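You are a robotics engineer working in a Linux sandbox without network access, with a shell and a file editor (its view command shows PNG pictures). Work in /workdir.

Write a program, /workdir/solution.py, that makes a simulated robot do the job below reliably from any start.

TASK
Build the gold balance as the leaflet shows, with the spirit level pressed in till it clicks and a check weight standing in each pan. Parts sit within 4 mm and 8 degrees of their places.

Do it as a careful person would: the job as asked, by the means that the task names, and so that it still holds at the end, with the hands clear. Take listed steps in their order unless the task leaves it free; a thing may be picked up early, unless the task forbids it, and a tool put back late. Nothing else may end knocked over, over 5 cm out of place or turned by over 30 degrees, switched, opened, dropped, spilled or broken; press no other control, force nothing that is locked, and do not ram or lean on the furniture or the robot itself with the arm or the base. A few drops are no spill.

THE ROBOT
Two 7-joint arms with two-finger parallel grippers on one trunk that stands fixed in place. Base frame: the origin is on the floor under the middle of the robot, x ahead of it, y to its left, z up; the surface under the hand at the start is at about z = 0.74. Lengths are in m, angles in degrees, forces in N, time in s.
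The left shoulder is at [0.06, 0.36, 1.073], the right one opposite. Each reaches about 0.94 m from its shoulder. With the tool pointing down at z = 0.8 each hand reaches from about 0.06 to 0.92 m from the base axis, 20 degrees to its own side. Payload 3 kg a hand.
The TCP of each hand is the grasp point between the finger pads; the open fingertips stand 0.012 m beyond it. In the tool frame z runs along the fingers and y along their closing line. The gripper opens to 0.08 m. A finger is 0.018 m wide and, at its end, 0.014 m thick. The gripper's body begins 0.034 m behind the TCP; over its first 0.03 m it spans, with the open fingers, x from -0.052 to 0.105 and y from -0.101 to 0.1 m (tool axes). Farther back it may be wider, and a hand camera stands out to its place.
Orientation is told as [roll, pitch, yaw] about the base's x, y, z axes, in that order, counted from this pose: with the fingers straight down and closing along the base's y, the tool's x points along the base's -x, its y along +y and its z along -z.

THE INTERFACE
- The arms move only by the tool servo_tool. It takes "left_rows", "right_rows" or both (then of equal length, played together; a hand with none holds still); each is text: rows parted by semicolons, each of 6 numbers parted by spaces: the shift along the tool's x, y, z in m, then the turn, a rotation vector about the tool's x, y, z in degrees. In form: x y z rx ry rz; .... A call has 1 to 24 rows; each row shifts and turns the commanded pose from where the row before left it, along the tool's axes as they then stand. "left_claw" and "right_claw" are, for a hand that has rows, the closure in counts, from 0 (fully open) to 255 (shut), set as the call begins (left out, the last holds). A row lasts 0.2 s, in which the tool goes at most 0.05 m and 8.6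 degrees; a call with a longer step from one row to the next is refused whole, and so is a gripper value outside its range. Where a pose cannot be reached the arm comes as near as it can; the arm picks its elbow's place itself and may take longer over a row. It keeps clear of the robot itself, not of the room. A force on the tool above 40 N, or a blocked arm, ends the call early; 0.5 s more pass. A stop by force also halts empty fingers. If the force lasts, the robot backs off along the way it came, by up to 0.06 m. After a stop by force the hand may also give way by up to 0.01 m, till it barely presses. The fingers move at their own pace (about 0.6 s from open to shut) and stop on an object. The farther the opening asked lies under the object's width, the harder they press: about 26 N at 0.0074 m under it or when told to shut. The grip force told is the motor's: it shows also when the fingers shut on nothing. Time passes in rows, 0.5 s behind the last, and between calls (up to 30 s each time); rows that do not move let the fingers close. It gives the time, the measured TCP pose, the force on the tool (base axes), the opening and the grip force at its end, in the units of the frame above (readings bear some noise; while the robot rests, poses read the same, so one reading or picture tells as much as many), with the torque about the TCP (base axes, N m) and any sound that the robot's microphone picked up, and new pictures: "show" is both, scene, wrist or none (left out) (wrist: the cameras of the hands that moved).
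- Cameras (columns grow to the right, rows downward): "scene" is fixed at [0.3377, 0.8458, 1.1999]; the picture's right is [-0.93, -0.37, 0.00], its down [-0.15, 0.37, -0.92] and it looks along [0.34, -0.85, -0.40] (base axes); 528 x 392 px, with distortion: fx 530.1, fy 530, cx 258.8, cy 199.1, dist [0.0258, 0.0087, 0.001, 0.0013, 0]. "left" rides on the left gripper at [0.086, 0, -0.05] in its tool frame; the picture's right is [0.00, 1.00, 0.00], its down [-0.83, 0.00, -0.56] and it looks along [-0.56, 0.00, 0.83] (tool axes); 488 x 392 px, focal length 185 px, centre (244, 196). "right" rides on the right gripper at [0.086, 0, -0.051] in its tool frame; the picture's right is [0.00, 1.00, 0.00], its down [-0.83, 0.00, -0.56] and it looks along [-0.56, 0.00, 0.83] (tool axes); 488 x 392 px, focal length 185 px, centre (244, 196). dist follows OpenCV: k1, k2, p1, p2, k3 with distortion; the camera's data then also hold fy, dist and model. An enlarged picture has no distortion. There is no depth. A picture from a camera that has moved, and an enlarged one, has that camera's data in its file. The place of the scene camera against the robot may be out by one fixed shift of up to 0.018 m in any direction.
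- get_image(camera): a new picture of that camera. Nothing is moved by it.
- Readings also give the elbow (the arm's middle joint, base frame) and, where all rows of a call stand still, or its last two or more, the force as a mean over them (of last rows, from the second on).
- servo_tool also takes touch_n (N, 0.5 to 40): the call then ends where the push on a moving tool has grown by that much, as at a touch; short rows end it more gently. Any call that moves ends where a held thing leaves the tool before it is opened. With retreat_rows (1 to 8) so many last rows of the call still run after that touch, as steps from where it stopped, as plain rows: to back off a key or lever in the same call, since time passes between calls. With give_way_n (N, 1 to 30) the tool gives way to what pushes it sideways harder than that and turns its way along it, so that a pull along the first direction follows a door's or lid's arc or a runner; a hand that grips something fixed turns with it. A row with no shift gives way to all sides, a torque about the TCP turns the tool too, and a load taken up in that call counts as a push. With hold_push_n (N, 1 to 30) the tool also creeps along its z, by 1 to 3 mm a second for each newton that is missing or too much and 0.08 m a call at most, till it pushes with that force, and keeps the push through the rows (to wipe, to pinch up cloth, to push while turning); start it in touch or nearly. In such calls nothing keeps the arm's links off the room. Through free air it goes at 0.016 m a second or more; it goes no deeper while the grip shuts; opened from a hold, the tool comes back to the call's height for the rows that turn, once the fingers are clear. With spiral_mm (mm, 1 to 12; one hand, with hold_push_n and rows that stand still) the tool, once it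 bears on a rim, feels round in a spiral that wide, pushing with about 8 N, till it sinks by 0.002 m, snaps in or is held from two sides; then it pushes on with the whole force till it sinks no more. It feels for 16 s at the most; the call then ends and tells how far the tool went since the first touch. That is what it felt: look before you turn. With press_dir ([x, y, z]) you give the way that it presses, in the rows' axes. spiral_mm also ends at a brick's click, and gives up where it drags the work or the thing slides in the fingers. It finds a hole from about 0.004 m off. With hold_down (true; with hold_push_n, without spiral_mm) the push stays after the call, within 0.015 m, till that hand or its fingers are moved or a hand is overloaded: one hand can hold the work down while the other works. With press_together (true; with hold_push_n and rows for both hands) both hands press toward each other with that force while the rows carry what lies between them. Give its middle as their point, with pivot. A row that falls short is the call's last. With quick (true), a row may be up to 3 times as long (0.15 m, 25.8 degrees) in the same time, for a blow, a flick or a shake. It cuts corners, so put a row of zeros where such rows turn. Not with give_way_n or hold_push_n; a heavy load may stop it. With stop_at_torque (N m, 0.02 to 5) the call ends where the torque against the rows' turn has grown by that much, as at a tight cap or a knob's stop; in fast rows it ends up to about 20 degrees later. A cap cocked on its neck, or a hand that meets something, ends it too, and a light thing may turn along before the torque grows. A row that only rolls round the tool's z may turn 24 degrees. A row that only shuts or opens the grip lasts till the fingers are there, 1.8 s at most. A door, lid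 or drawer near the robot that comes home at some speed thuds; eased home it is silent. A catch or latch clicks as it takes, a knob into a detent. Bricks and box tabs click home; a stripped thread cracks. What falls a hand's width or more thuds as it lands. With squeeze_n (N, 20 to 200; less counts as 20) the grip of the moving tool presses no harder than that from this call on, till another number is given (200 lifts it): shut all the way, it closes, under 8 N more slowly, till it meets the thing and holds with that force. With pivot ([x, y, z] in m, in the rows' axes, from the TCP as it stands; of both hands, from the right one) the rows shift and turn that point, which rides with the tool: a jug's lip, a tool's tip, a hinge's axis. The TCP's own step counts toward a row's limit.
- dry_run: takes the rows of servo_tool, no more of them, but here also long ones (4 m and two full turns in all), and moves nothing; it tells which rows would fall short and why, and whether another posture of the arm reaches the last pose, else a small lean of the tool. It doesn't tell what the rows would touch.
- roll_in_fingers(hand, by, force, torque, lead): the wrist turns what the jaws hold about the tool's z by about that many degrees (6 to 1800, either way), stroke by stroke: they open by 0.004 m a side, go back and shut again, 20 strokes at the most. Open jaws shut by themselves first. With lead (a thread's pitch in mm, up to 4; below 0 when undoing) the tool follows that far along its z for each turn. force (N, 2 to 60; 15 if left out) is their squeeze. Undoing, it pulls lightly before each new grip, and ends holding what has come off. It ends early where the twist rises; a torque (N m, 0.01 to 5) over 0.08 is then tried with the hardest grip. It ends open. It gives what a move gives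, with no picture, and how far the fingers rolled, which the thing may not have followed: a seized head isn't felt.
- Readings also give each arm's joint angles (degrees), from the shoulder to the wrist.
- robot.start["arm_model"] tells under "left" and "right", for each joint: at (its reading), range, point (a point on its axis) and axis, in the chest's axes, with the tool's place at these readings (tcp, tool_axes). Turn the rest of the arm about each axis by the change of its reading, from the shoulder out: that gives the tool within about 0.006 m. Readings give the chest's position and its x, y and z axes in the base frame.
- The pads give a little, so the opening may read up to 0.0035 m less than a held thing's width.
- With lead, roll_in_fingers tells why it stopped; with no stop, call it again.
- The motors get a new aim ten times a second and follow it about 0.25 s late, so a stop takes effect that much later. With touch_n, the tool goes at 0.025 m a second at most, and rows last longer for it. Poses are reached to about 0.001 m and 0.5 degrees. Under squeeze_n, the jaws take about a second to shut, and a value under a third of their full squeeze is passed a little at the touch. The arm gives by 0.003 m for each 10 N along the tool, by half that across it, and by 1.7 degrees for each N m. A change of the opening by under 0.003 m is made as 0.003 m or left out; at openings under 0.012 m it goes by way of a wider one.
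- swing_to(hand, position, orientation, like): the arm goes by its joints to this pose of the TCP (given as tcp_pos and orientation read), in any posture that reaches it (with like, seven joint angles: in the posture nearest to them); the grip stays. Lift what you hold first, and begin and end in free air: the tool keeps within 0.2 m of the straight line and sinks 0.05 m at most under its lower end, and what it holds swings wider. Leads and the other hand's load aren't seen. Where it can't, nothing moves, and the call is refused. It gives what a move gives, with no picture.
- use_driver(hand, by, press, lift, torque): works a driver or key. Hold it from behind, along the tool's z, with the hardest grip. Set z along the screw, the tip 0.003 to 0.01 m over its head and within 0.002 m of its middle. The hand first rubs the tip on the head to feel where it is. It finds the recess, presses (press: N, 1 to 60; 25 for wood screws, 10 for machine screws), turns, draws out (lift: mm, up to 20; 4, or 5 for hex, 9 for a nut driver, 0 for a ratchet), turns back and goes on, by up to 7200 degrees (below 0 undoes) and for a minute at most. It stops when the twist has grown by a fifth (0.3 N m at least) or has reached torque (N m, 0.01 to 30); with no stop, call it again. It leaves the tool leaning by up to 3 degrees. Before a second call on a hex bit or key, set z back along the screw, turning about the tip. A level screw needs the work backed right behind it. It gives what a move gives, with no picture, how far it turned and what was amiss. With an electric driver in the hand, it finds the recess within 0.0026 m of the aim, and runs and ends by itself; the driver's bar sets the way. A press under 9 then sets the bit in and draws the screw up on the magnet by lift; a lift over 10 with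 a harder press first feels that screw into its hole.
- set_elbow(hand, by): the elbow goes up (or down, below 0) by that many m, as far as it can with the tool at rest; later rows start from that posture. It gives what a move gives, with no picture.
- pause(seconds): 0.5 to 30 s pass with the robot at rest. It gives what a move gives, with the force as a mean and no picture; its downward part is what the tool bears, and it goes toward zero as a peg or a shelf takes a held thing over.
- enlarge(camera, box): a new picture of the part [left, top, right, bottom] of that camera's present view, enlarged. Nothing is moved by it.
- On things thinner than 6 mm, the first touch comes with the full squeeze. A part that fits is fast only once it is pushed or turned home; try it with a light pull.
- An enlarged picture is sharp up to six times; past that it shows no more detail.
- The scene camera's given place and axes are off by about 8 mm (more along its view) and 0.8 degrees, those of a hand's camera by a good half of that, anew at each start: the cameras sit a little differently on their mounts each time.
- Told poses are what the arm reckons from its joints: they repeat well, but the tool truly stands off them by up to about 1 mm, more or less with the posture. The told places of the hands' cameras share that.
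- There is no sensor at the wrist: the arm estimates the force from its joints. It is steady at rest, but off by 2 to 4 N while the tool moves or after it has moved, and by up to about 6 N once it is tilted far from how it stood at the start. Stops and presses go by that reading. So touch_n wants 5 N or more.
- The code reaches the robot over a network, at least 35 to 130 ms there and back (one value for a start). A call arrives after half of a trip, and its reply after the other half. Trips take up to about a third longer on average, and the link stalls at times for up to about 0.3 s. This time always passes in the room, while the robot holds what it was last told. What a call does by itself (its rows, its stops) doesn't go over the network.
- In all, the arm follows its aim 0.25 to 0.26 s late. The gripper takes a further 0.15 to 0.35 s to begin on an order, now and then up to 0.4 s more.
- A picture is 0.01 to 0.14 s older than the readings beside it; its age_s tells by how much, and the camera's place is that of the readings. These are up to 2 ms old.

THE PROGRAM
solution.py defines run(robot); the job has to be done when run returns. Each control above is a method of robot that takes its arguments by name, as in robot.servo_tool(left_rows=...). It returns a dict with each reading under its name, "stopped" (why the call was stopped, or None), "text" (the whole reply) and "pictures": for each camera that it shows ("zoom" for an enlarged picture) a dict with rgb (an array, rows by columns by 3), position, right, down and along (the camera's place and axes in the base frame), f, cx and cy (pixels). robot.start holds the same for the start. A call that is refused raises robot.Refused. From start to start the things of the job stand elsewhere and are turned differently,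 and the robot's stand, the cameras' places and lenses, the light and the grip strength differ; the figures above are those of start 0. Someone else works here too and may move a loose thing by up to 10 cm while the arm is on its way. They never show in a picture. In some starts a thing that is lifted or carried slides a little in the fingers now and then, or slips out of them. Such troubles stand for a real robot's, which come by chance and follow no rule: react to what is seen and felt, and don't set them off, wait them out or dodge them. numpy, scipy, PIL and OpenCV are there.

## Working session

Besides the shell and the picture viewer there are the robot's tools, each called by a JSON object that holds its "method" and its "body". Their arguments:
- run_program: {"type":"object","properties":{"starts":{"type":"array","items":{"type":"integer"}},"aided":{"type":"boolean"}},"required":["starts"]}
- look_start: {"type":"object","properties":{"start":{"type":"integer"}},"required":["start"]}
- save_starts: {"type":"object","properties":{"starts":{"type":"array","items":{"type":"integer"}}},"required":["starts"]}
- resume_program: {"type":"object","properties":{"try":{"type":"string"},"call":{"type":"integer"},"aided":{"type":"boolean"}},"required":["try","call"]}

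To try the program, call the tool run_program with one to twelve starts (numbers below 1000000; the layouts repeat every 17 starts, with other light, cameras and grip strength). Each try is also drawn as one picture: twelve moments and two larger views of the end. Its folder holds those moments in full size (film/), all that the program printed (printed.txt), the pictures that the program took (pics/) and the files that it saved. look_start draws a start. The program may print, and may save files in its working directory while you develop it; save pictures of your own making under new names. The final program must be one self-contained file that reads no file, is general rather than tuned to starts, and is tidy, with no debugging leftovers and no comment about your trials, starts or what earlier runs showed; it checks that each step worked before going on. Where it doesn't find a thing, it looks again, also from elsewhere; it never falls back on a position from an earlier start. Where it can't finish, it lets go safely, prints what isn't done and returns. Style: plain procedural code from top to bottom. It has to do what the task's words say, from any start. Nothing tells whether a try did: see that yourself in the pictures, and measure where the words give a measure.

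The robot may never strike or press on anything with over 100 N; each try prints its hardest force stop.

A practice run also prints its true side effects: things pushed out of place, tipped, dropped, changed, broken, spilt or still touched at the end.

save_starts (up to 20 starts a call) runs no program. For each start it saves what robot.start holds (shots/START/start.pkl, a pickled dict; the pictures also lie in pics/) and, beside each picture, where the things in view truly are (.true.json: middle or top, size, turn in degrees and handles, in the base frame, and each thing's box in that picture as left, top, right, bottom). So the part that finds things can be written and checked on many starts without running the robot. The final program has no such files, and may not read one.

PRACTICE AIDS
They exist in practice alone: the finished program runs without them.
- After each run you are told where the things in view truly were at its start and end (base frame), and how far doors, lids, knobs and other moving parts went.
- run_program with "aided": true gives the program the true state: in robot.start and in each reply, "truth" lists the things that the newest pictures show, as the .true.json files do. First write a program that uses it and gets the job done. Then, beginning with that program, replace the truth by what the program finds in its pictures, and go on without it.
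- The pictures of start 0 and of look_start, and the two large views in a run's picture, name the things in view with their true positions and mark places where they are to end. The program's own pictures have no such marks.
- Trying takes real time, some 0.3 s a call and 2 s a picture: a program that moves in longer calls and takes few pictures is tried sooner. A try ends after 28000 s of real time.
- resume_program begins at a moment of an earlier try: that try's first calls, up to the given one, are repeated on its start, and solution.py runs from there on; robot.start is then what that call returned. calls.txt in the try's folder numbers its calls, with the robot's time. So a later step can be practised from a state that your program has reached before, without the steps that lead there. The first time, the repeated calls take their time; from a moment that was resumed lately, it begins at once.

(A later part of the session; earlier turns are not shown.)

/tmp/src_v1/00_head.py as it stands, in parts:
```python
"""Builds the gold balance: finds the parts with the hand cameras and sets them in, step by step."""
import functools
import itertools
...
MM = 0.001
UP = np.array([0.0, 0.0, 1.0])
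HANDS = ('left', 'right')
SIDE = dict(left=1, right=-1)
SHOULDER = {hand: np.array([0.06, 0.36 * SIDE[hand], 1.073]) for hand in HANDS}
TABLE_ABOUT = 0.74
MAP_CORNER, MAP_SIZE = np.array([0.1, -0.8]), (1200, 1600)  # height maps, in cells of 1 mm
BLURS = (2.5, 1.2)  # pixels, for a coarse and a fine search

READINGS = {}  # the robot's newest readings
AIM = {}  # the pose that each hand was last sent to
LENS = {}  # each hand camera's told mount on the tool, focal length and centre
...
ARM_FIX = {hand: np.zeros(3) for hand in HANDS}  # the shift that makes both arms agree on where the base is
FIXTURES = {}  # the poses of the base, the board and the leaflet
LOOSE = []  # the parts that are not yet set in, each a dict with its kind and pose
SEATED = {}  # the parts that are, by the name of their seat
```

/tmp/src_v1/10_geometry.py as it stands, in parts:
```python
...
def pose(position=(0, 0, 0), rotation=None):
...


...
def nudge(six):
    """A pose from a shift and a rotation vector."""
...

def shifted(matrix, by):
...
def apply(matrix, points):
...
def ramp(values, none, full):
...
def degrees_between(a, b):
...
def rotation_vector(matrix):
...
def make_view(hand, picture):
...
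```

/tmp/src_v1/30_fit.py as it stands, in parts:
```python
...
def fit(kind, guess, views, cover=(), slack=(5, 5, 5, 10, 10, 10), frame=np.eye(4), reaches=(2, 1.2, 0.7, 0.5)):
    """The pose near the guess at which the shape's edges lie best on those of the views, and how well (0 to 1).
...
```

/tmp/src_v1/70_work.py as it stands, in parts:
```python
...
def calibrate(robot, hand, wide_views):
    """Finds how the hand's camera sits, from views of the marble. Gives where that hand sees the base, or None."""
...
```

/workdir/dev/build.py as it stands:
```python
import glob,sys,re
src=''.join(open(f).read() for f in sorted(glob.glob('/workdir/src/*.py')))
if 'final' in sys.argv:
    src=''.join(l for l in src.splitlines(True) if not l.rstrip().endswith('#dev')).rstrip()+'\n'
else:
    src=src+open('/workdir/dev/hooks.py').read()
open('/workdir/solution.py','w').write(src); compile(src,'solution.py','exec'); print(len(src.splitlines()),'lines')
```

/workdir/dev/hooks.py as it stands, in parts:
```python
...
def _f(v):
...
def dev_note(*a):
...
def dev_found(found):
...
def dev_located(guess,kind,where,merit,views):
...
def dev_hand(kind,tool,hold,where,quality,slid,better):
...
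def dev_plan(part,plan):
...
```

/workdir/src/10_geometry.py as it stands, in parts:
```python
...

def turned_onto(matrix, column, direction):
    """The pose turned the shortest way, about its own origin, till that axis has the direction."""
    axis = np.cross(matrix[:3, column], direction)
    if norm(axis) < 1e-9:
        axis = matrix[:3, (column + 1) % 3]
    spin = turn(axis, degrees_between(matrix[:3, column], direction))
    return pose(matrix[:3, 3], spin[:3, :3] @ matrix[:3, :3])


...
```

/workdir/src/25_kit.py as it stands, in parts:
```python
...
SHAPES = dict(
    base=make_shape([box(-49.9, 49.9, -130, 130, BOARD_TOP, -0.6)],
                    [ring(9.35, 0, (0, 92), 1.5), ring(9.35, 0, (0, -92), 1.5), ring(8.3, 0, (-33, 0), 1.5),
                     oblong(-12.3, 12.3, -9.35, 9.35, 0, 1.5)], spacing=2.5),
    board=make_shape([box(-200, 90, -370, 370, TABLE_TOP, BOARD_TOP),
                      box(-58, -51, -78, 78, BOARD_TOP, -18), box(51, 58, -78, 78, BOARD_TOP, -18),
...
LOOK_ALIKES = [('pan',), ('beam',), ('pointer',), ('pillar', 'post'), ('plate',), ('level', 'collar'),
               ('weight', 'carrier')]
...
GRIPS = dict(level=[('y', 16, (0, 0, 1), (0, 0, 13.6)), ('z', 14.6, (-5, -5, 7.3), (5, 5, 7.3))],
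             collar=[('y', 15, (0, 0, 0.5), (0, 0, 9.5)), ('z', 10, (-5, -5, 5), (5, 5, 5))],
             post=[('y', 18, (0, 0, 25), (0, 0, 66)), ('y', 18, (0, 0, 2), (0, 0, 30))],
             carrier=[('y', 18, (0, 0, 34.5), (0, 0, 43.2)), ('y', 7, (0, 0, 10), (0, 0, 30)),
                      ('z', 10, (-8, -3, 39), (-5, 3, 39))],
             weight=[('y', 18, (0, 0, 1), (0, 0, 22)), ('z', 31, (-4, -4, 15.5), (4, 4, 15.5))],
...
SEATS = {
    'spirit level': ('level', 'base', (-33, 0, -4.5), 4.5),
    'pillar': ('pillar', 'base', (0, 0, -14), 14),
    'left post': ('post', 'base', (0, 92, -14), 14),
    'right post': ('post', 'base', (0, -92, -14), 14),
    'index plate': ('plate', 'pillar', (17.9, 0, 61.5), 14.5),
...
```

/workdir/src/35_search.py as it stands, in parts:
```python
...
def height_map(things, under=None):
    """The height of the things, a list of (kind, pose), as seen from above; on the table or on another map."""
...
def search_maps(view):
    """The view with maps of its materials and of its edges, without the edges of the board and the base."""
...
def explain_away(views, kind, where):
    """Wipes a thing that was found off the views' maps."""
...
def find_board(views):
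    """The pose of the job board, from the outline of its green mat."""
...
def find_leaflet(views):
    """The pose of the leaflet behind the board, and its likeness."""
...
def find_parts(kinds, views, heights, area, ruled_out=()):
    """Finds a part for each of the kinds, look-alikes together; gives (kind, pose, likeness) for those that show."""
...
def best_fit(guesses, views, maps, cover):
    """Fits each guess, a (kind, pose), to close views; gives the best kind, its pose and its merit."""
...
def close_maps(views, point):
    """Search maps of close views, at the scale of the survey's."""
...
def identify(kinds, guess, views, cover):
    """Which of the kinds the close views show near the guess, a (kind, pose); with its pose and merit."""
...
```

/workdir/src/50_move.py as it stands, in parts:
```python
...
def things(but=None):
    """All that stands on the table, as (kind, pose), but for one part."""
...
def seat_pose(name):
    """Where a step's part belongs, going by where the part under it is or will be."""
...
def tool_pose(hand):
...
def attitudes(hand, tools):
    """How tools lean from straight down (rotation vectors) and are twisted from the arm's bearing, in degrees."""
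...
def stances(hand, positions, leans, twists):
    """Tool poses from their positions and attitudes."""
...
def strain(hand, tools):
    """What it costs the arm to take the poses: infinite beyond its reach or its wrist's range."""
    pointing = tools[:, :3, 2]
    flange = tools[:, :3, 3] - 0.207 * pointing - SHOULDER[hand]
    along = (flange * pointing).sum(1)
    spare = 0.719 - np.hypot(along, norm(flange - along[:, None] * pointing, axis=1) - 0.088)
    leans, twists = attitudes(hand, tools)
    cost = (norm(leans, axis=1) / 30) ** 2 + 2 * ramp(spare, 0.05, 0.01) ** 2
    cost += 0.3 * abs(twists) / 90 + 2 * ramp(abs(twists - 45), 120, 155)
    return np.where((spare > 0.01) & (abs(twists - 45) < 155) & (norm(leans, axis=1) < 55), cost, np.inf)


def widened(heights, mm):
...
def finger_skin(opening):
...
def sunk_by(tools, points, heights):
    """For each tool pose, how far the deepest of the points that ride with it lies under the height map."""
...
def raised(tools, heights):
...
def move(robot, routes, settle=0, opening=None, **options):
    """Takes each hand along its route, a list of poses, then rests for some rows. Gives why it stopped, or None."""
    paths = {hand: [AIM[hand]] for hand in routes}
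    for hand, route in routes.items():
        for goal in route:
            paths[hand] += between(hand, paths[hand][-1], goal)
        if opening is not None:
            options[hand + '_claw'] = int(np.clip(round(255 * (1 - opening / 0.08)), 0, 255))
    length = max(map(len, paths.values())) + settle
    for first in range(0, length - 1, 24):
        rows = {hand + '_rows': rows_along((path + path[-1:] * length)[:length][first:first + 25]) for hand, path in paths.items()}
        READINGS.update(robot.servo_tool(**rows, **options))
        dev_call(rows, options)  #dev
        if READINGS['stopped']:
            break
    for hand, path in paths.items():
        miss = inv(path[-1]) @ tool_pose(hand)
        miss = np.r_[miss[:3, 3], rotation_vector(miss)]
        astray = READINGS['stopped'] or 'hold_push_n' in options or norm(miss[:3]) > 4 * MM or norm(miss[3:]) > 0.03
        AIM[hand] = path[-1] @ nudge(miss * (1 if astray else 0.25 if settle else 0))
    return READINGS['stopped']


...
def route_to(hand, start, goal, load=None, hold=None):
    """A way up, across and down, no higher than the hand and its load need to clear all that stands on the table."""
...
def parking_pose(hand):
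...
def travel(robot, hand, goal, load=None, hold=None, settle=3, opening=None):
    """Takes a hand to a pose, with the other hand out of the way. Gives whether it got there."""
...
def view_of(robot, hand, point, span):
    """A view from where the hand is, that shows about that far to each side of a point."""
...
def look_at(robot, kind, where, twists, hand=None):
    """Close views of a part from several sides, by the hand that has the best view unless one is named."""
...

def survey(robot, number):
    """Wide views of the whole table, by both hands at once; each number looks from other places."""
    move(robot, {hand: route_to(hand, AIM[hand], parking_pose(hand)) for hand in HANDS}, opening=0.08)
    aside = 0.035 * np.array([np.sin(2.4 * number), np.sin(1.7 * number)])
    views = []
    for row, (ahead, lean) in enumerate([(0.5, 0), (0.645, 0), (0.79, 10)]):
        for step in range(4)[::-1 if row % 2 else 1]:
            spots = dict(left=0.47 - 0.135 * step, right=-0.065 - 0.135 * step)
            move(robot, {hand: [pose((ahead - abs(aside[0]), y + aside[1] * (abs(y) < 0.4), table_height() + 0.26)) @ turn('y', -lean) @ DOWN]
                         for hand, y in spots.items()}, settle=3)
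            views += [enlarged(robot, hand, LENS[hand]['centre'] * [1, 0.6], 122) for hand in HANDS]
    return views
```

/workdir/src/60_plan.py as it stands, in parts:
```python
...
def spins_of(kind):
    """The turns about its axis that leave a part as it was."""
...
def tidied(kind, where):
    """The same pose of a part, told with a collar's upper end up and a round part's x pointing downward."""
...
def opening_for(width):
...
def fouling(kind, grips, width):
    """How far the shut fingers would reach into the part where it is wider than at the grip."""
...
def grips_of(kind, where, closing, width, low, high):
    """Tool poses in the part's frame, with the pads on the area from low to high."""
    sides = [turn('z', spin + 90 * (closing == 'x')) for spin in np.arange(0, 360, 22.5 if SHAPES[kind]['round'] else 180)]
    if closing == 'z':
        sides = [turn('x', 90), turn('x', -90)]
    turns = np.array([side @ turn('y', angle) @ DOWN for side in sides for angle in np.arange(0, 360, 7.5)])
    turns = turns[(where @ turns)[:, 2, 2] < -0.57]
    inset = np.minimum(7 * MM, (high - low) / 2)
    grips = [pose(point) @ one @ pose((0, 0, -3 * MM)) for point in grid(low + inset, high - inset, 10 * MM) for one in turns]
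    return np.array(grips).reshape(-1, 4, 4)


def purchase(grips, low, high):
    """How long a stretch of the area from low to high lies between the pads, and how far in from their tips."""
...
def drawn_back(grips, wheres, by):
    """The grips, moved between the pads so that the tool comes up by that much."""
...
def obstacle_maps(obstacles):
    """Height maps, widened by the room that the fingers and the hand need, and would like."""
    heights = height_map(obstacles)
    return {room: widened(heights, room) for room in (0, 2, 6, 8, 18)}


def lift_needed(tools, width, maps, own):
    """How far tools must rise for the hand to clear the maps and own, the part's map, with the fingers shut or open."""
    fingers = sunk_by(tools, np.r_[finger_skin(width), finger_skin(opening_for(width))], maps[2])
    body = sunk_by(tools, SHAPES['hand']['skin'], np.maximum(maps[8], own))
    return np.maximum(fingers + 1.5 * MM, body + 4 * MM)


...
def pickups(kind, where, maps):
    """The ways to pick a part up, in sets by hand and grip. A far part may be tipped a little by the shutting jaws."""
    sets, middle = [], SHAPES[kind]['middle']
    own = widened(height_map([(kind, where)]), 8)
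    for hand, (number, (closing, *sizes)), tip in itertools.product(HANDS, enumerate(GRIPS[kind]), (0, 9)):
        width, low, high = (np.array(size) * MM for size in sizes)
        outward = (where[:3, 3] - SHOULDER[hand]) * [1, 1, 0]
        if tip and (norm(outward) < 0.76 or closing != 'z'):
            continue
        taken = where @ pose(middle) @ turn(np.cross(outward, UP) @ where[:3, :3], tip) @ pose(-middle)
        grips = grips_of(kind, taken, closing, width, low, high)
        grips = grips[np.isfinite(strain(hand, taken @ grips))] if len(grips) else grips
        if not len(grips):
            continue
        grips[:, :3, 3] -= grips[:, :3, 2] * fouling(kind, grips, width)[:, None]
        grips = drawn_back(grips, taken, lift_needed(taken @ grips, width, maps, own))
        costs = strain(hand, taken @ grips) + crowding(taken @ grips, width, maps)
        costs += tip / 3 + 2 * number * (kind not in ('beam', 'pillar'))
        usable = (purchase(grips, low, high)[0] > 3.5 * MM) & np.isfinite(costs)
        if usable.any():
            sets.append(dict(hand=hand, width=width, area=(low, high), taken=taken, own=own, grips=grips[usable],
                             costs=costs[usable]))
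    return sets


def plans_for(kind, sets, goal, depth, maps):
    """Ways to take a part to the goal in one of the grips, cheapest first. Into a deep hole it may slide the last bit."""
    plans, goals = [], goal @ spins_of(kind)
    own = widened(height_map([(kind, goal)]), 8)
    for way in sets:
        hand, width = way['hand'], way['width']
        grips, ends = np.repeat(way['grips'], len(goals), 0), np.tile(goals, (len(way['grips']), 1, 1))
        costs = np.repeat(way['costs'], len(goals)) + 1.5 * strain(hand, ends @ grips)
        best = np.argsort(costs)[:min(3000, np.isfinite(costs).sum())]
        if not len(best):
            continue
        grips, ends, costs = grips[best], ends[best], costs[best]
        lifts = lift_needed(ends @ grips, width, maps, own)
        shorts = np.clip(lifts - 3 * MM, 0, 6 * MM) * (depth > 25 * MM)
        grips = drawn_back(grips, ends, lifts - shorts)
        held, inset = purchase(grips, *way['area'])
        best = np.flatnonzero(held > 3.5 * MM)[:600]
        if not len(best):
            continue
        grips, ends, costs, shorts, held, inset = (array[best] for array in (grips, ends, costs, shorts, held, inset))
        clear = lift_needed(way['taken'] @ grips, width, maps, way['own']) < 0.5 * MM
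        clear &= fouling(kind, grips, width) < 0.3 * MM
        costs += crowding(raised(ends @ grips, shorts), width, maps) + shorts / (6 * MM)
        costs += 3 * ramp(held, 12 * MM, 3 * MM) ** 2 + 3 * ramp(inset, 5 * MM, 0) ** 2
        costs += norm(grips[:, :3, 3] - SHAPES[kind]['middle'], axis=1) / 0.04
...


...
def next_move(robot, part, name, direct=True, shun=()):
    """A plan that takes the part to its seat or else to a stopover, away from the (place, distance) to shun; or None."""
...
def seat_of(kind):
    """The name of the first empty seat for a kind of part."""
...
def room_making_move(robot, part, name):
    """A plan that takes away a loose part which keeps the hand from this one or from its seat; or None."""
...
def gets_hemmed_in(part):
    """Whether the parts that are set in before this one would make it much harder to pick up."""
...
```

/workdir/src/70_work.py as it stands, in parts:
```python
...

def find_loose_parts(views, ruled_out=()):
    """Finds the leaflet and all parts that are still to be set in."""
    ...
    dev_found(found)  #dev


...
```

```bash
cd /workdir && python - <<'E'
p='src/70_work.py'; s=open(p).read()
head=s[:s.index("def find_loose_parts")]
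new=head+'''def follow_board(views):
    """If the views show that the board has been moved, notes it for all that is on it. Gives the move."""
    old, board = FIXTURES['board'], find_board(views)
    if board is None or norm((board - old)[:2, 3]) + 0.3 * abs(board - old)[0, 1] < 12 * MM:
        return np.eye(4)
    guess = raised(board, old[2, 3] - board[2, 3])
    shift = fit('base', guess, views, slack=(8, 8, 0.05, 0.01, 0.01, 2), reaches=(8, 4, 2, 1))[0] @ inv(FIXTURES['base'])
    FIXTURES.update(base=shift @ FIXTURES['base'], board=shift @ old)
    for part in LOOSE + list(SEATED.values()):
        if (abs(apply(inv(old), part['pose'][:3, 3]) - SHAPES['board']['middle']) < SHAPES['board']['size'] / 2)[:2].all():
            part['pose'] = shift @ part['pose']
    dev_note('BOARD MOVED', shift)  #dev
    return shift


def find_job(robot):
    """Finds the board and the base, and calibrates both cameras there. Gives wide views of the table, or None."""
    for hand in HANDS:
        AIM[hand] = tool_pose(hand)
        LENS[hand] = make_view(hand, robot.start['pictures'][hand])
        LENS[hand]['mount'] = inv(AIM[hand]) @ LENS[hand]['told']
    for number in range(3):
        views = survey(robot, number)
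        board = find_board(views)
        if board is not None:
            break
    else:
        return None
    FIXTURES.update(base=board, board=board)
    left, right = (calibrate(robot, hand, views) for hand in HANDS)
    if left is None or right is None:
        return None
    FIXTURES['base'] = left @ nudge(six_of(inv(left) @ right) / 2)
    for hand, seen in zip(HANDS, (left, right)):
        ARM_FIX[hand] = FIXTURES['base'][:3, 3] - seen[:3, 3]
        AIM[hand] = shifted(AIM[hand], ARM_FIX[hand])
    FIXTURES['board'] = fit('board', FIXTURES['base'], views, slack=(1, 1, 0.01, 0.01, 0.01, 0.3))[0]
    return views


def middle_of(part):
    return apply(part['pose'], SHAPES[part['kind']]['middle'])


def forget(part):
    LOOSE[:] = [other for other in LOOSE if other is not part]


def locate(robot, part):
    """Looks at a loose part closely and notes what and where it is, or forgets it if it isn't there."""
    guess = part['kind'], part['pose']
    views = look_at(robot, *guess, (-60, 0, 60), part.get('hand'))
    kind, where, merit = *guess, 0
    if views and 'hand' in part:
        kind, where, merit = best_fit([guess], views, close_maps(views, middle_of(part)), things(part))
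    if views and merit < 0.52:
        kind, where, merit = identify(next(group for group in LOOK_ALIKES if kind in group), guess, views, things(part))
    dev_located(guess, kind, where, merit, views)  #dev
    part.update(kind=kind, pose=tidied(kind, where))
    twins = [other for other in LOOSE if other is not part and norm(middle_of(other) - middle_of(part)) < 6 * MM]
    for gone in [part] if merit < 0.42 else twins:
        forget(gone)
    return merit >= 0.42


def missing_kinds():
    wanted = collections.Counter(SEATS[name][0] for name in SEATS if name not in SEATED)
    return list((wanted - collections.Counter(part['kind'] for part in LOOSE)).elements())


def take_stock(robot, views=None):
    """Searches the table, from other places each time, till all loose parts are known; in these views first."""
    ruled_out = []
    for attempt in range(6):
        if attempt == 3:
            doubted = [kind for group in LOOK_ALIKES for kind in group if set(group) & set(missing_kinds())]
            LOOSE[:] = [part for part in LOOSE if part['kind'] not in doubted]
            ruled_out = ruled_out[1:]
        if not missing_kinds():
            return
        if attempt or views is None:
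            views = survey(robot, attempt + 1)
            follow_board(views)
        maps = [search_maps(view) for view in views]
        FIXTURES['leaflet'] = find_leaflet(maps)[0]
        for kind, where in things():
            if kind not in ('base', 'board'):
                explain_away(maps, kind, where)
        found = find_parts(missing_kinds(), maps, height_map(FIXTURES.items()), WORK_AREA, ruled_out)
        dev_found(found)  #dev
        parts = [dict(kind=kind, pose=where) for kind, where, _ in found]
        LOOSE.extend(parts)
        for part in sorted(parts, key=lambda part: middle_of(part)[1]):
            place = middle_of(part)
            if not locate(robot, part):
                ruled_out.append(place)


# ---------------------------------------------------------------- handling a part

def holds(hand, width):
    return max(width - 5 * MM, -1 * MM) < READINGS[hand + '_grip_width'] < width + 2 * MM


def let_go(robot, hand, width, rise):
    move(robot, {hand: []}, settle=2, opening=opening_for(width))
    move(robot, {hand: [raised(AIM[hand], rise)]})


def pick_up(robot, plan):
    """Takes the part in the planned grip. Gives its pose in the tool's frame, or None if it wasn't got."""
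    hand, part, width, tool = plan['hand'], plan['part'], plan['width'], plan['pick']
    kind, planned = part['kind'], part['pose']
    rise = sunk_by(tool[None], finger_skin(width), widened(height_map([(kind, planned)]), 10))[0] + 20 * MM
    if not travel(robot, hand, raised(tool, rise), opening=opening_for(width)):
        MISSED.append(tool)
        return None
    view = view_of(robot, hand, middle_of(part), max(40 * MM, 0.5 * max(SHAPES[kind]['size']) + 15 * MM))
    where, quality = fit(kind, planned, [view], things(part), (0.7, 0.7, 0.2, 0.5, 0.5, 0.5), reaches=(1.5, 1, 0.6))
    dev_note('pregrasp@%d' % view['n'], kind, quality, (where - planned)[:3, 3] / MM)  #dev
    if quality < (0.3 if part.get('checked') else 0.45):
        part['checked'] = True
        return None
    part['pose'], tool = where, where @ inv(planned) @ tool
    move(robot, {hand: [tool]}, settle=2, touch_n=8)
    if tool_pose(hand)[2, 3] < tool[2, 3] + 2.5 * MM:
        move(robot, {hand: []}, settle=2, opening=0)
        miss = six_of(inv(tool_pose(hand)) @ tool)
        dev_note('grasped', READINGS[hand + '_grip_width'] / MM, width / MM, miss[:3] / MM)  #dev
        if holds(hand, width):
            return nudge(miss * [1, 0, 1, 0, 1, 0]) @ inv(plan['grip'])
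    MISSED.append(tool)
    let_go(robot, hand, width, rise)
    return None


def seen_in_hand(kind, view, tool, hold):
    """The held part's pose in the tool's frame as the view shows it, and how well it shows."""
    where, quality = fit(kind, tool @ hold, [view], (), (0.7, 0.3, 0.5, 0.5, 1.5, 0.5), tool, (1.5, 1, 0.6))
    slid, better = fit(kind, tool @ hold, [view], (), (4, 0.3, 6, 0.5, 12, 0.5), tool, (6, 4, 2.5, 1.5, 1, 0.6))
    dev_hand(kind, tool, hold, where, quality, slid, better)  #dev
    return (inv(tool) @ slid, better) if better > quality + 0.13 else (inv(tool) @ where, quality)


def seen_shift(part, parent, view, held):
    """How far the view shows the thing that the part goes on from where it was thought to be; None if not at all."""
    kind, where = ('base', FIXTURES['base']) if parent == 'base' else (SEATED[parent]['kind'], SEATED[parent]['pose'])
    cover = [(other, place) for other, place in things(part) if place is not where] + [(part['kind'], held)]
    slack = (1, 1, 0.05, 0.05, 0.05, 0.2) if kind != 'beam' else (0.7, 0.7, 0.1, 2, 0.1, 0.5)
    seen, quality = fit(kind, where, [view], cover, slack, reaches=(2, 1.2, 0.7))
    dev_note('parent', kind, quality, (seen - where)[:3, 3] / MM)  #dev
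    return seen @ inv(where) if quality > 0.35 else None


def lower_into(robot, hand, tool, depth, short):
    """Lowers the held part till it sits, feeling for the hole if it bears on the rim. Gives whether it went in."""
    above, limit = raised(tool, depth + 3 * MM), tool[2, 3] + short + min(4 * MM, 0.6 * depth)
    move(robot, {hand: [above]}, settle=2, touch_n=8)
    lag = np.clip((AIM[hand] - tool_pose(hand))[:3, 3], -1 * MM, 1 * MM) * [1, 1, 0]
    way = [shifted(raised(tool, height), lag) for height in (depth + 1.5 * MM, short or -4 * MM)]
    move(robot, {hand: way}, settle=1, touch_n=6)
    dev_note('lowered', (tool_pose(hand) - tool)[:3, 3] / MM, READINGS[hand + '_ft_force'])  #dev
    if depth and tool_pose(hand)[2, 3] > limit:
        move(robot, {hand: []}, settle=2, hold_push_n=9, spiral_mm=4, press_dir=(-AIM[hand][2, :3]).tolist())
        dev_note('SPIRAL', (tool_pose(hand) - tool)[:3, 3] / MM, READINGS[hand + '_ft_force'])  #dev
    return not depth or tool_pose(hand)[2, 3] < limit


def put_down(robot, plan, hold):
    """Carries the held part to the plan's goal and lets go of it there. Gives whether it got there in the hand."""
    hand, part, goal, depth = plan['hand'], plan['part'], plan['goal'], plan['depth']
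    kind = part['kind']
    for attempt in range(4):
        travel(robot, hand, raised(goal @ inv(hold), depth + 14 * MM), part, hold)
        if not holds(hand, plan['width']):
            dev_note('DROPPED', READINGS[hand + '_grip_width'] / MM)  #dev
            return False
        tool = tool_pose(hand)
        middle = apply(tool @ hold, SHAPES[kind]['middle'])
        view = view_of(robot, hand, middle - 15 * MM * UP, max(45 * MM, 0.5 * max(SHAPES[kind]['size']) + 25 * MM))
        hold, quality = seen_in_hand(kind, view, tool, hold)
        shift = seen_shift(part, plan['onto'], view, tool @ hold) if plan['onto'] else np.eye(4)
        if shift is None and not attempt:
            goal = follow_board(survey(robot, 1, hand)) @ goal
            continue
        seen = goal if shift is None else pose(apply(shift, goal[:3, 3]), goal[:3, :3])
        if lower_into(robot, hand, seen @ inv(hold), depth, plan['short']):
            break
    part.update(pose=raised(tool_pose(hand) @ hold, -plan['short']), hand=hand, checked=False)
    let_go(robot, hand, plan['width'], 20 * MM)
    return True


def carry_out(robot, plan):
    """Moves a part as planned, then looks where it is."""
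    dev_plan(plan['part'], plan)  #dev
    hold = pick_up(robot, plan)
    if hold is None or put_down(robot, plan, hold):
        locate(robot, plan['part'])
    else:
        forget(plan['part'])


def press_home(robot, part):
    """Presses the level down with the shut fingertips till it clicks. Gives whether it did."""
    top = apply(part['pose'], SHAPES['level']['size'] * UP)
    hand, heights = max(HANDS, key=lambda hand: SIDE[hand] * top[1]), widened(height_map(things(part)), 12)
    twists = np.arange(-90, 91, 15)
    tools = stances(hand, np.tile(top + 12.3 * MM * UP, (len(twists), 1)), np.zeros((len(twists), 3)), twists)
    tool = tools[np.argmin(strain(hand, tools) + 20 * ramp(sunk_by(tools, SHAPES['hand']['skin'], heights), -0.015, 0.01))]
    travel(robot, hand, raised(tool, 10 * MM), settle=4, opening=0)
    for force in (20, 27):
        move(robot, {hand: [raised(tool, -25 * MM)]}, touch_n=force)
        clicked = 'snap' in READINGS['text'] or 'click' in READINGS['text']
        move(robot, {hand: [raised(tool, 4 * MM)]})
        if clicked:
            break
    move(robot, {hand: [raised(tool, 30 * MM)]})
    return clicked


# ---------------------------------------------------------------- the steps

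def sits(part, name):
    """Whether a part is in its place."""
    seat, shape = seat_pose(name), SHAPES[part['kind']]
    turned = min(np.degrees(norm(rotation_vector(inv(seat) @ part['pose'] @ spin))) for spin in spins_of(part['kind']))
    if shape['round']:
        turned = degrees_between(part['pose'][:3, 2], UP)
    gap = middle_of(part) - apply(seat, shape['middle'])
    if norm(gap) < 0.03: dev_note('off seat', name, gap / MM, turned)  #dev
    return norm(gap[:2]) < 3.2 * MM and abs(gap[2]) < 2.8 * MM and turned < 6.5


def settled(part, name):
    """Notes a part as seated, with its axes the way of its seat's."""
    part['pose'] = max(part['pose'] @ spins_of(part['kind']), key=lambda where: where[:3, 1] @ seat_pose(name)[:3, 1])
    forget(part)
    SEATED[name] = part


def set_in(robot, name):
    """Does one step: finds its part, brings it to its seat and sees that it sits. Gives whether it does."""
    kind = SEATS[name][0]
    clicked, tries, stuck = kind != 'level', 0, 0
    for _ in range(16):
        take_stock(robot)
        parts = [part for part in LOOSE if part['kind'] == kind]
        parts.sort(key=lambda part: norm(middle_of(part) - seat_pose(name)[:3, 3]))
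        if not parts or stuck == 3:
            break
        if sits(parts[0], name):
            if clicked:
                settled(parts[0], name)
                return True
            clicked = press_home(robot, parts[0])
            locate(robot, parts[0])
            continue
        plans = (next_move(robot, part, name, direct=tries != 3) for part in parts)
        plan = next(filter(None, plans), None) or room_making_move(robot, parts[0], name)
        tries = (tries + 1) % 4 if tries == 3 or plan and plan['onto'] else tries
        if plan:
            carry_out(robot, plan)
        else:
            dev_plan(parts[0], None)  #dev
            stuck += 1
            locate(robot, parts[0])
    return False


def gather_early(robot):
    """Fetches those parts to the front that the growing balance would hem in."""
    for part in list(LOOSE):
        for _ in range(3):
            if not any(other is part for other in LOOSE) or not gets_hemmed_in(part):
                break
            name = seat_of(part['kind'])
            plan = next_move(robot, part, name, False, [(FIXTURES['base'][:3, 3], 0.13)])
            if plan := plan or room_making_move(robot, part, name):
                carry_out(robot, plan)


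def run(robot):
    READINGS.update(robot.start)
    views = find_job(robot)
    if views:
        take_stock(robot, views)
        gather_early(robot)
        for name in SEATS:
            dev_note('STEP', name, READINGS['t'])  #dev
            if not set_in(robot, name):
                break
    move(robot, {hand: route_to(hand, AIM[hand], parking_pose(hand)) for hand in HANDS}, opening=0.08)
    undone = [name for name in SEATS if name not in SEATED]
    print('Not set in: ' + ', '.join(undone) + '.' if undone else 'The balance is built.')


'''
open(p,'w').write(new)
p='src/00_head.py'; s=open(p).read()
s=s.replace("import functools","import collections\nimport functools").replace("SEATED = {}  # the parts that are, by the name of their seat\n","SEATED = {}  # the parts that are, by the name of their seat\nMISSED = []  # tool poses at which a grip failed\n")
s=s.replace("TABLE_ABOUT = 0.74\n","TABLE_ABOUT = 0.74\nWORK_AREA = (0.36, 0.97, -0.55, 0.55)  # where parts are searched for: x from, to, y from, to\n")
open(p,'w').write(s)
p='src/10_geometry.py'; s=open(p).read()
s=s.replace('''def turned_onto(''','''def six_of(matrix):
    """A pose as a shift and a rotation vector."""
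    return np.r_[matrix[:3, 3], rotation_vector(matrix)]


def turned_onto(''')
open(p,'w').write(s)
p='src/50_move.py'; s=open(p).read()
s=s.replace("""        miss = inv(path[-1]) @ tool_pose(hand)
        miss = np.r_[miss[:3, 3], rotation_vector(miss)]
""","""        miss = six_of(inv(path[-1]) @ tool_pose(hand))
""")
s=s.replace('''def survey(robot, number):
    """Wide views of the whole table, by both hands at once; each number looks from other places."""
    move(robot, {hand: route_to(hand, AIM[hand], parking_pose(hand)) for hand in HANDS}, opening=0.08)
''','''def park(robot, holding=None):
    """Takes both hands up and to their sides, and opens them unless one is holding a part."""
    for hand in HANDS:
        route = [raised(AIM[hand], 0.08)] if hand == holding else []
        route += route_to(hand, ([AIM[hand]] + route)[-1], parking_pose(hand))
        move(robot, {hand: route[:-1]})
    move(robot, {hand: [parking_pose(hand)] for hand in HANDS}, opening=None if holding else 0.08)


def survey(robot, number, holding=None):
    """Wide views of the whole table, by both hands at once; each number looks from other places."""
    park(robot, holding)
''')
open(p,'w').write(s)
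p='src/70_work.py'; s=open(p).read()
s=s.replace("    move(robot, {hand: route_to(hand, AIM[hand], parking_pose(hand)) for hand in HANDS}, opening=0.08)\n    undone","    park(robot)\n    undone")
open(p,'w').write(s)
p='src/60_plan.py'; s=open(p).read()
s=s.replace("""        costs += tip / 3 + 2 * number * (kind not in ('beam', 'pillar'))
""","""        costs += tip / 3 + 2 * number * (kind not in ('beam', 'pillar'))
        for missed in MISSED:
            costs += 2 * (abs((taken @ grips - missed) * [1, 1, 1, 20]).max((1, 2)) < 0.3)
""")
open(p,'w').write(s)
E
export OMP_NUM_THREADS=1; (timeout 550 python dev/t11.py 0 1 2 3 5 6 7 > /tmp/a.txt 2>&1 &  timeout 550 python dev/t11.py 10 12 13 14 15 16 > /tmp/b.txt 2>&1; wait); cat /tmp/a.txt /tmp/b.txt | cut -c1-150
```

```text
== start 0 32
left post      1.0s plan post right final 6.9 w18 grip [-7 0 52] lean45 tw125 -> lean45 tw-58 
pointer        0.9s plan pointer left final 6.0 w12 grip [2 0 24] lean30 tw8 -> lean30 tw28 
left carrier   3.1s plan carrier right STOP [568 -103 752] t80 4.6 w7 grip [-10 0 20] lean2 tw33 -> lean25 tw62 
left carrier   0.6s plan carrier right final 7.9 w18 grip [-6 0 44] lean27 tw59 -> lean52 tw-35 short6
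right carrier  0.6s plan carrier right final 7.4 w18 grip [-7 0 46] lean23 tw-5 -> lean45 tw157 short5
== start 1 81
spirit level   22.1s plan level left STOP [598 22 757] t90 6.6 w15 grip [-10 0 7] lean9 tw83 -> lean0 tw-13 
spirit level   11.2s plan level right STOP [608 2 757] t90 2.23 w16 grip [-6 0 7] lean0 tw190 -> lean0 tw12 
spirit level   8.7s plan level left STOP [753 -18 772] t0 10.0 w16 grip [-8 0 16] lean52 tw-100 -> lean37 tw6 
spirit level   1.3s plan level right final 1.50 w16 grip [0 0 18] lean7 tw-4 -> lean7 tw-6 
right post     1.0s plan post left final 7.0 w18 grip [-7 0 61] lean45 tw83 -> lean45 tw32 
left carrier   4.1s plan carrier right STOP [618 -43 752] t80 2.19 w18 grip [-6 0 38] lean1 tw-76 -> lean17 tw58 
left carrier   1.0s plan carrier left final 7.6 w18 grip [-7 0 45] lean42 tw123 -> lean37 tw-3 short5
== start 2 65
spirit level   10.4s plan level left STOP [610 77 757] t90 5.5 w15 grip [-16 -1 7] lean22 tw80 -> lean0 tw-62 
spirit level   5.2s plan level right STOP [753 32 772] t0 11.5 w16 grip [-8 0 16] lean52 tw141 -> lean37 tw-75 
spirit level   0.7s plan level left final 1.19 w16 grip [0 0 17] lean0 tw3 -> lean0 tw1 
left carrier   0.8s plan carrier right final 11.9 w18 grip [1 1 50] lean38 tw38 -> lean37 tw32 short6
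right carrier  4.3s plan carrier right STOP [618 -83 752] t80 3.8 w18 grip [-4 0 39] lean0 tw-84 -> lean2 tw61 
right carrier  0.9s plan carrier right final 7.0 w18 grip [-6 0 45] lean42 tw60 -> lean37 tw-2 short5
left weight    7.9s plan weight right STOP [629 36 758] t90 0.75 w18 grip [-5 0 15] lean0 tw-39 -> lean0 tw99 
left weight    6.2s plan weight right STOP [603 47 749] t0 8.1 w18 grip [-10 0 20] lean52 tw99 -> lean37 tw8 
left weight    1.2s plan weight left final 1.25 w18 grip [0 0 26] lean0 tw7 -> lean0 tw-6 
== start 3 41
right post     1.0s plan post left final 6.6 w18 grip [-7 0 43] lean45 tw85 -> lean45 tw61 
== start 5 42
pillar         5.4s plan pillar left STOP [629 -175 759] t90 1.96 w24 grip [0 6 32] lean4 tw19 -> lean0 tw131 
pillar         0.4s plan pillar left final 8.3 w36 grip [6 14 70] lean37 tw130 -> lean52 tw-66 
right carrier  2.7s plan carrier right STOP [533 -98 752] t80 2.89 w7 grip [-8 0 18] lean2 tw88 -> lean2 tw59 
right carrier  1.0s plan carrier right final 7.8 w18 grip [-6 0 44] lean27 tw57 -> lean52 tw-6 short6
== start 6 69
early carrier  6.0s plan carrier left STOP [703 -179 752] t0 7.4 w18 grip [-4 0 45] lean11 tw23 -> lean52 tw152 short5
spirit level   9.5s plan level left STOP [540 87 757] t90 3.8 w16 grip [-7 0 8] lean8 tw181 -> lean7 tw30 
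spirit level   8.3s plan level right STOP [653 42 772] t0 8.6 w16 grip [-8 0 16] lean52 tw136 -> lean37 tw-12 
spirit level   1.3s plan level right final 1.01 w16 grip [0 0 17] lean0 tw11 -> lean0 tw-10 
pointer        0.9s plan pointer left final 6.0 w12 grip [2 0 24] lean30 tw9 -> lean30 tw29 
right carrier  3.8s plan carrier right STOP [518 -43 752] t80 6.9 w10 grip [-17 0 39] lean11 tw-25 -> lean10 tw-38 
right carrier  0.7s plan carrier right final 7.7 w18 grip [-6 0 44] lean27 tw52 -> lean52 tw-2 short6
right weight   7.7s plan weight right STOP [533 -63 749] t0 8.8 w18 grip [-11 0 20] lean52 tw153 -> lean37 tw-10 
right weight   2.2s plan weight right final 1.23 w18 grip [0 0 26] lean0 tw-10 -> lean0 tw-2 
== start 7 50
early carrier  7.1s plan carrier left STOP [518 142 752] t80 6.8 w10 grip [-17 -1 39] lean14 tw29 -> lean12 tw30 
right collar   10.3s plan collar left STOP [523 57 757] t90 2.84 w15 grip [-10 0 6] lean15 tw89 -> lean15 tw34 
right collar   0.8s plan collar right final 9.3 w15 grip [-8 0 14] lean52 tw137 -> lean37 tw-28 
pointer        1.1s plan pointer left final 6.0 w12 grip [2 0 24] lean30 tw9 -> lean30 tw29 
left carrier   0.9s plan carrier left final 7.0 w18 grip [-6 0 45] lean42 tw-60 -> lean37 tw0 short5
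== start 10 62
spirit level   10.2s plan level right STOP [540 7 757] t90 1.77 w16 grip [-6 0 7] lean0 tw132 -> lean0 tw-38 
spirit level   9.1s plan level right STOP [653 -8 772] t0 10.1 w16 grip [-8 0 16] lean52 tw142 -> lean37 tw-31 
spirit level   1.8s plan level right final 0.98 w16 grip [0 0 17] lean0 tw-8 -> lean0 tw-6 
left carrier   3.9s plan carrier right STOP [533 -63 752] t80 8.1 w10 grip [-17 3 39] lean17 tw158 -> lean18 tw143 
left carrier   1.0s plan carrier right final 7.2 w18 grip [-6 0 45] lean42 tw54 -> lean37 tw-34 short5
right carrier  0.9s plan carrier right final 7.7 w18 grip [-6 0 45] lean34 tw86 -> lean45 tw-65 short6
== start 12 41
early carrier  5.5s plan carrier right STOP [566 -160 752] t80 7.8 w7 grip [-12 0 15] lean16 tw24 -> lean32 tw23 
left carrier   1.0s plan carrier right final 7.7 w18 grip [-6 0 44] lean27 tw22 -> lean52 tw-32 short6
right carrier  0.8s plan carrier right final 7.1 w18 grip [-5 0 45] lean20 tw-35 -> lean45 tw161 short5
== start 13 32
pointer        0.8s plan pointer right final 6.0 w12 grip [1 1 24] lean30 tw-5 -> lean30 tw-30 
left carrier   2.9s plan carrier right STOP [483 -63 752] t80 1.68 w18 grip [-5 0 40] lean5 tw144 -> lean2 tw52 
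left carrier   0.5s plan carrier right final 7.2 w18 grip [-6 0 45] lean42 tw51 -> lean37 tw-36 short5
right carrier  0.6s plan carrier right final 6.1 w18 grip [-5 0 45] lean39 tw-58 -> lean37 tw0 short6
== start 14 60
spirit level   0.8s plan level left final 10.9 w16 grip [0 -2 23] lean45 tw80 -> lean45 tw148 
pillar         10.1s plan pillar left STOP [568 -13 749] t0 5.4 w36 grip [6 -2 67] lean30 tw141 -> lean30 tw-54 
pillar         0.7s plan pillar right final 0.55 w18 grip [1 0 54] lean0 tw-34 -> lean0 tw-22 
right post     16.0s plan post left STOP [583 51 758] t90 1.87 w18 grip [-7 0 31] lean15 tw14 -> lean15 tw-57 
right post     0.8s plan post left final 8.1 w18 grip [-8 0 61] lean37 tw-55 -> lean52 tw39 
left carrier   4.7s plan carrier right STOP [583 -98 752] t80 2.46 w18 grip [-6 0 41] lean5 tw141 -> lean20 tw60 
left carrier   0.9s plan carrier right final 7.1 w18 grip [-6 0 45] lean42 tw60 -> lean37 tw-29 short5
right weight   0.6s plan weight right final 6.7 w18 grip [-1 -1 29] lean30 tw10 -> lean30 tw7 
== start 15 42
pointer        0.9s plan pointer left final 6.0 w12 grip [2 0 24] lean30 tw9 -> lean30 tw29 
left carrier   3.7s plan carrier right STOP [518 7 752] t80 6.0 w7 grip [-10 0 18] lean25 tw-68 -> lean25 tw53 
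left carrier   0.5s plan carrier left final 7.7 w18 grip [-6 0 44] lean27 tw-49 -> lean52 tw0 short6
right carrier  2.8s plan carrier right STOP [518 -43 752] t80 3.8 w7 grip [-10 0 21] lean9 tw11 -> lean17 tw54 
right carrier  0.6s plan carrier right final 7.1 w18 grip [-6 0 45] lean42 tw52 -> lean37 tw-2 short5
== start 16 82
spirit level   45.1s plan post left STOP [603 152 749] t0 0.64 w18 grip [0 0 53] lean0 tw-13 -> lean0 tw-2 
spirit level   0.4s plan level left final 2.46 w16 grip [0 0 18] lean7 tw2 -> lean7 tw1 
left carrier   2.3s plan carrier right STOP [618 -53 752] t80 6.6 w10 grip [-17 1 39] lean13 tw-9 -> lean12 tw-32 
left carrier   0.5s plan carrier left final 8.2 w18 grip [-6 0 45] lean35 tw124 -> lean45 tw-7 short6
right carrier  4.5s plan weight left STOP [603 32 749] t0 0.32 w18 grip [0 0 15] lean7 tw29 -> lean7 tw9 
right carrier  0.4s NO PLAN carrier <[875.9 -177.9 742.0] [-49.4 65.6 61.8]>
```

```bash
cd /workdir && cat > dev/t14.py <<'E'
exec(open('/workdir/dev/load.py').read())
s=int(sys.argv[1]); kind=sys.argv[2]; idx=int(sys.argv[3])
F,Lo=pickle.load(open(f'/workdir/dev/cache_{s}.pkl','rb')); FIXTURES.update(F); LOOSE[:]=Lo
part=[p for p in LOOSE if p['kind']==kind][idx]; where=tidied(kind,part['pose']); print(_f(where), where[:3,2], _f(FIXTURES['leaflet']))
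maps=obstacle_maps(FIXTURES.items()); own=widened(height_map([(kind,where)]),8)
for closing,*sizes in GRIPS[kind]:
  width,low,high=(np.array(x)*MM for x in sizes)
  g=grips_of(kind,where,closing,width,low,high)
  for hand in HANDS:
    gg=g[np.isfinite(strain(hand,where@g))]
    if not len(gg): continue
    f=fouling(kind,gg,width); gg[:,:3,3]-=gg[:,:3,2]*f[:,None]
    T=where@gg; lf=sunk_by(T,np.r_[finger_skin(width),finger_skin(opening_for(width))],maps[2])+1.5*MM; lb=sunk_by(T,SHAPES['hand']['skin'],np.maximum(maps[8],own))+4*MM
    lift=np.maximum(lf,lb); g2=drawn_back(gg,where,lift); pu=purchase(g2,low,high)[0]
    le,tw=attitudes(hand,where@g2); print(closing,width,hand,len(gg),(pu>3.5*MM).sum())
    for i in np.argsort(np.maximum(lift,0)+f)[:6]:
        print('  foul %.1f lift f %.1f b %.1f purch %.1f lean %.0f tw %.0f strain %.1f'%(f[i]*1000,lf[i]*1000,lb[i]*1000,pu[i]*1000,norm(le[i]),tw[i],strain(hand,(where@g2)[i][None])[0]))
E
python dev/t14.py 16 carrier 1
```

```text
<[875.9 -177.9 742.0] [-49.4 65.6 61.8]> [0.27 0.94 0.22] <[980.6 -52.9 740.9] [9.3 -61.5 15.4]>
y 0.018000000000000002 right 11 0
  foul 0.0 lift f 20.5 b 44.7 purch 0.0 lean 26 tw 56 strain 1.1
  foul 0.0 lift f 21.2 b 48.3 purch 0.0 lean 30 tw 57 strain 1.2
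  foul 0.0 lift f 21.7 b 52.4 purch 0.0 lean 36 tw 59 strain 1.6
  foul 0.0 lift f 22.0 b 56.9 purch 0.0 lean 42 tw 60 strain 2.1
  foul 0.0 lift f 22.2 b 61.6 purch 0.0 lean 48 tw 62 strain 2.8
  foul 0.0 lift f 22.1 b 66.6 purch 0.0 lean 54 tw 64 strain 3.5
y 0.007 right 26 0
  foul 18.4 lift f 4.0 b 25.0 purch 0.0 lean 23 tw 55 strain 1.1
  foul 0.0 lift f 21.9 b 45.9 purch 0.0 lean 26 tw 57 strain 1.0
  foul 0.0 lift f 22.3 b 46.5 purch 0.0 lean 23 tw 56 strain 0.9
  foul 0.0 lift f 23.2 b 47.3 purch 0.0 lean 26 tw 57 strain 0.9
  foul 1.4 lift f 21.4 b 47.2 purch 0.0 lean 30 tw 58 strain 1.2
  foul 0.0 lift f 23.9 b 48.9 purch 0.0 lean 30 tw 59 strain 1.2
z 0.01 right 10 0
  foul 8.4 lift f -4.5 b 6.9 purch 0.0 lean 26 tw 147 strain 2.1
  foul 8.4 lift f -4.5 b 12.4 purch 0.0 lean 26 tw -33 strain 1.6
  foul 8.8 lift f -3.3 b 15.8 purch 0.0 lean 32 tw 146 strain 1.8
  foul 9.1 lift f -2.1 b 25.0 purch 0.0 lean 39 tw 145 strain 2.2
  foul 8.8 lift f -3.3 b 25.7 purch 0.0 lean 32 tw -34 strain 1.4
  foul 9.8 lift f -1.0 b 34.4 purch 0.0 lean 46 tw 144 strain 2.9
```

```bash
cd /workdir && python - <<'E'
p='src/60_plan.py'; s=open(p).read()
s=s.replace("np.arange(0, 360, 7.5)","np.arange(0, 360, 5)").replace("(0, 2, 6, 8, 18)","(0, 2, 6, 18)").replace("np.maximum(maps[8], own)","np.maximum(maps[6], own)").replace("body + 4 * MM","body + 3 * MM")
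s=s.replace("own = widened(height_map([(kind, where)]), 8)","own = widened(height_map([(kind, where)]), 6)").replace("own = widened(height_map([(kind, goal)]), 8)","own = widened(height_map([(kind, goal)]), 6)")
open(p,'w').write(s)
p='src/50_move.py'; s=open(p).read()
s=s.replace("ramp(spare, 0.05, 0.01) ** 2","ramp(spare, 0.05, 0.004) ** 2").replace("(spare > 0.01)","(spare > 0.004)")
open(p,'w').write(s)
E
sed -i 's/maps\[8\]/maps[6]/; s/+4\*MM/+3*MM/' dev/t14.py; python dev/t14.py 16 carrier 1 | tail -7; export OMP_NUM_THREADS=1;  (timeout 550 python dev/t11.py 16 > /tmp/a.txt 2>&1 &  timeout 550 python dev/t11.py 1 > /tmp/b.txt 2>&1; wait); cat /tmp/a.txt /tmp/b.txt | cut -c1-150; python dev/build.py
```

```text
z 0.01 right 14 0
  foul 8.3 lift f -4.8 b 3.0 purch 0.0 lean 24 tw 147 strain 2.1
  foul 8.3 lift f -4.8 b 7.0 purch 0.0 lean 24 tw -33 strain 1.7
  foul 8.5 lift f -4.1 b 8.8 purch 0.0 lean 28 tw 146 strain 1.8
  foul 8.5 lift f -4.1 b 13.9 purch 0.0 lean 28 tw -33 strain 1.4
  foul 8.8 lift f -3.3 b 14.8 purch 0.0 lean 32 tw 146 strain 1.8
  foul 8.8 lift f -3.3 b 19.0 purch 0.0 lean 32 tw -34 strain 1.4
== start 16 75
spirit level   35.4s plan post left STOP [603 152 749] t0 0.64 w18 grip [0 0 53] lean0 tw-13 -> lean0 tw-2 
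spirit level   0.6s plan level left final 2.36 w16 grip [0 0 18] lean5 tw2 -> lean5 tw1 
left carrier   3.2s plan carrier right STOP [618 -53 752] t80 12.7 w10 grip [-17 1 39] lean21 tw-31 -> lean11 tw-32 
left carrier   0.8s plan carrier left final 8.0 w18 grip [-6 0 45] lean40 tw124 -> lean40 tw-7 short6
right carrier  3.7s plan carrier right STOP [618 -83 752] t80 6.6 w10 grip [-17 1 39] lean11 tw-9 -> lean11 tw-30 
right carrier  0.7s plan carrier right final 7.6 w18 grip [-6 0 45] lean30 tw60 -> lean50 tw-2 short6
== start 1 53
spirit level   12.1s plan level left STOP [670 117 757] t90 6.9 w15 grip [-10 0 7] lean9 tw83 -> lean0 tw112 
spirit level   7.6s plan level left STOP [603 27 749] t0 12.5 w16 grip [-8 0 16] lean35 tw22 -> lean55 tw-103 
spirit level   1.3s plan level left final 1.36 w16 grip [0 0 17] lean0 tw9 -> lean0 tw4 
right post     0.9s plan post left final 7.0 w18 grip [-7 0 61] lean45 tw83 -> lean45 tw32 
left carrier   3.8s plan carrier right STOP [618 -43 752] t80 2.06 w18 grip [-6 0 38] lean4 tw-76 -> lean15 tw58 
left carrier   1.1s plan carrier left final 7.6 w18 grip [-6 0 45] lean45 tw123 -> lean35 tw-3 short5
1713 lines
```

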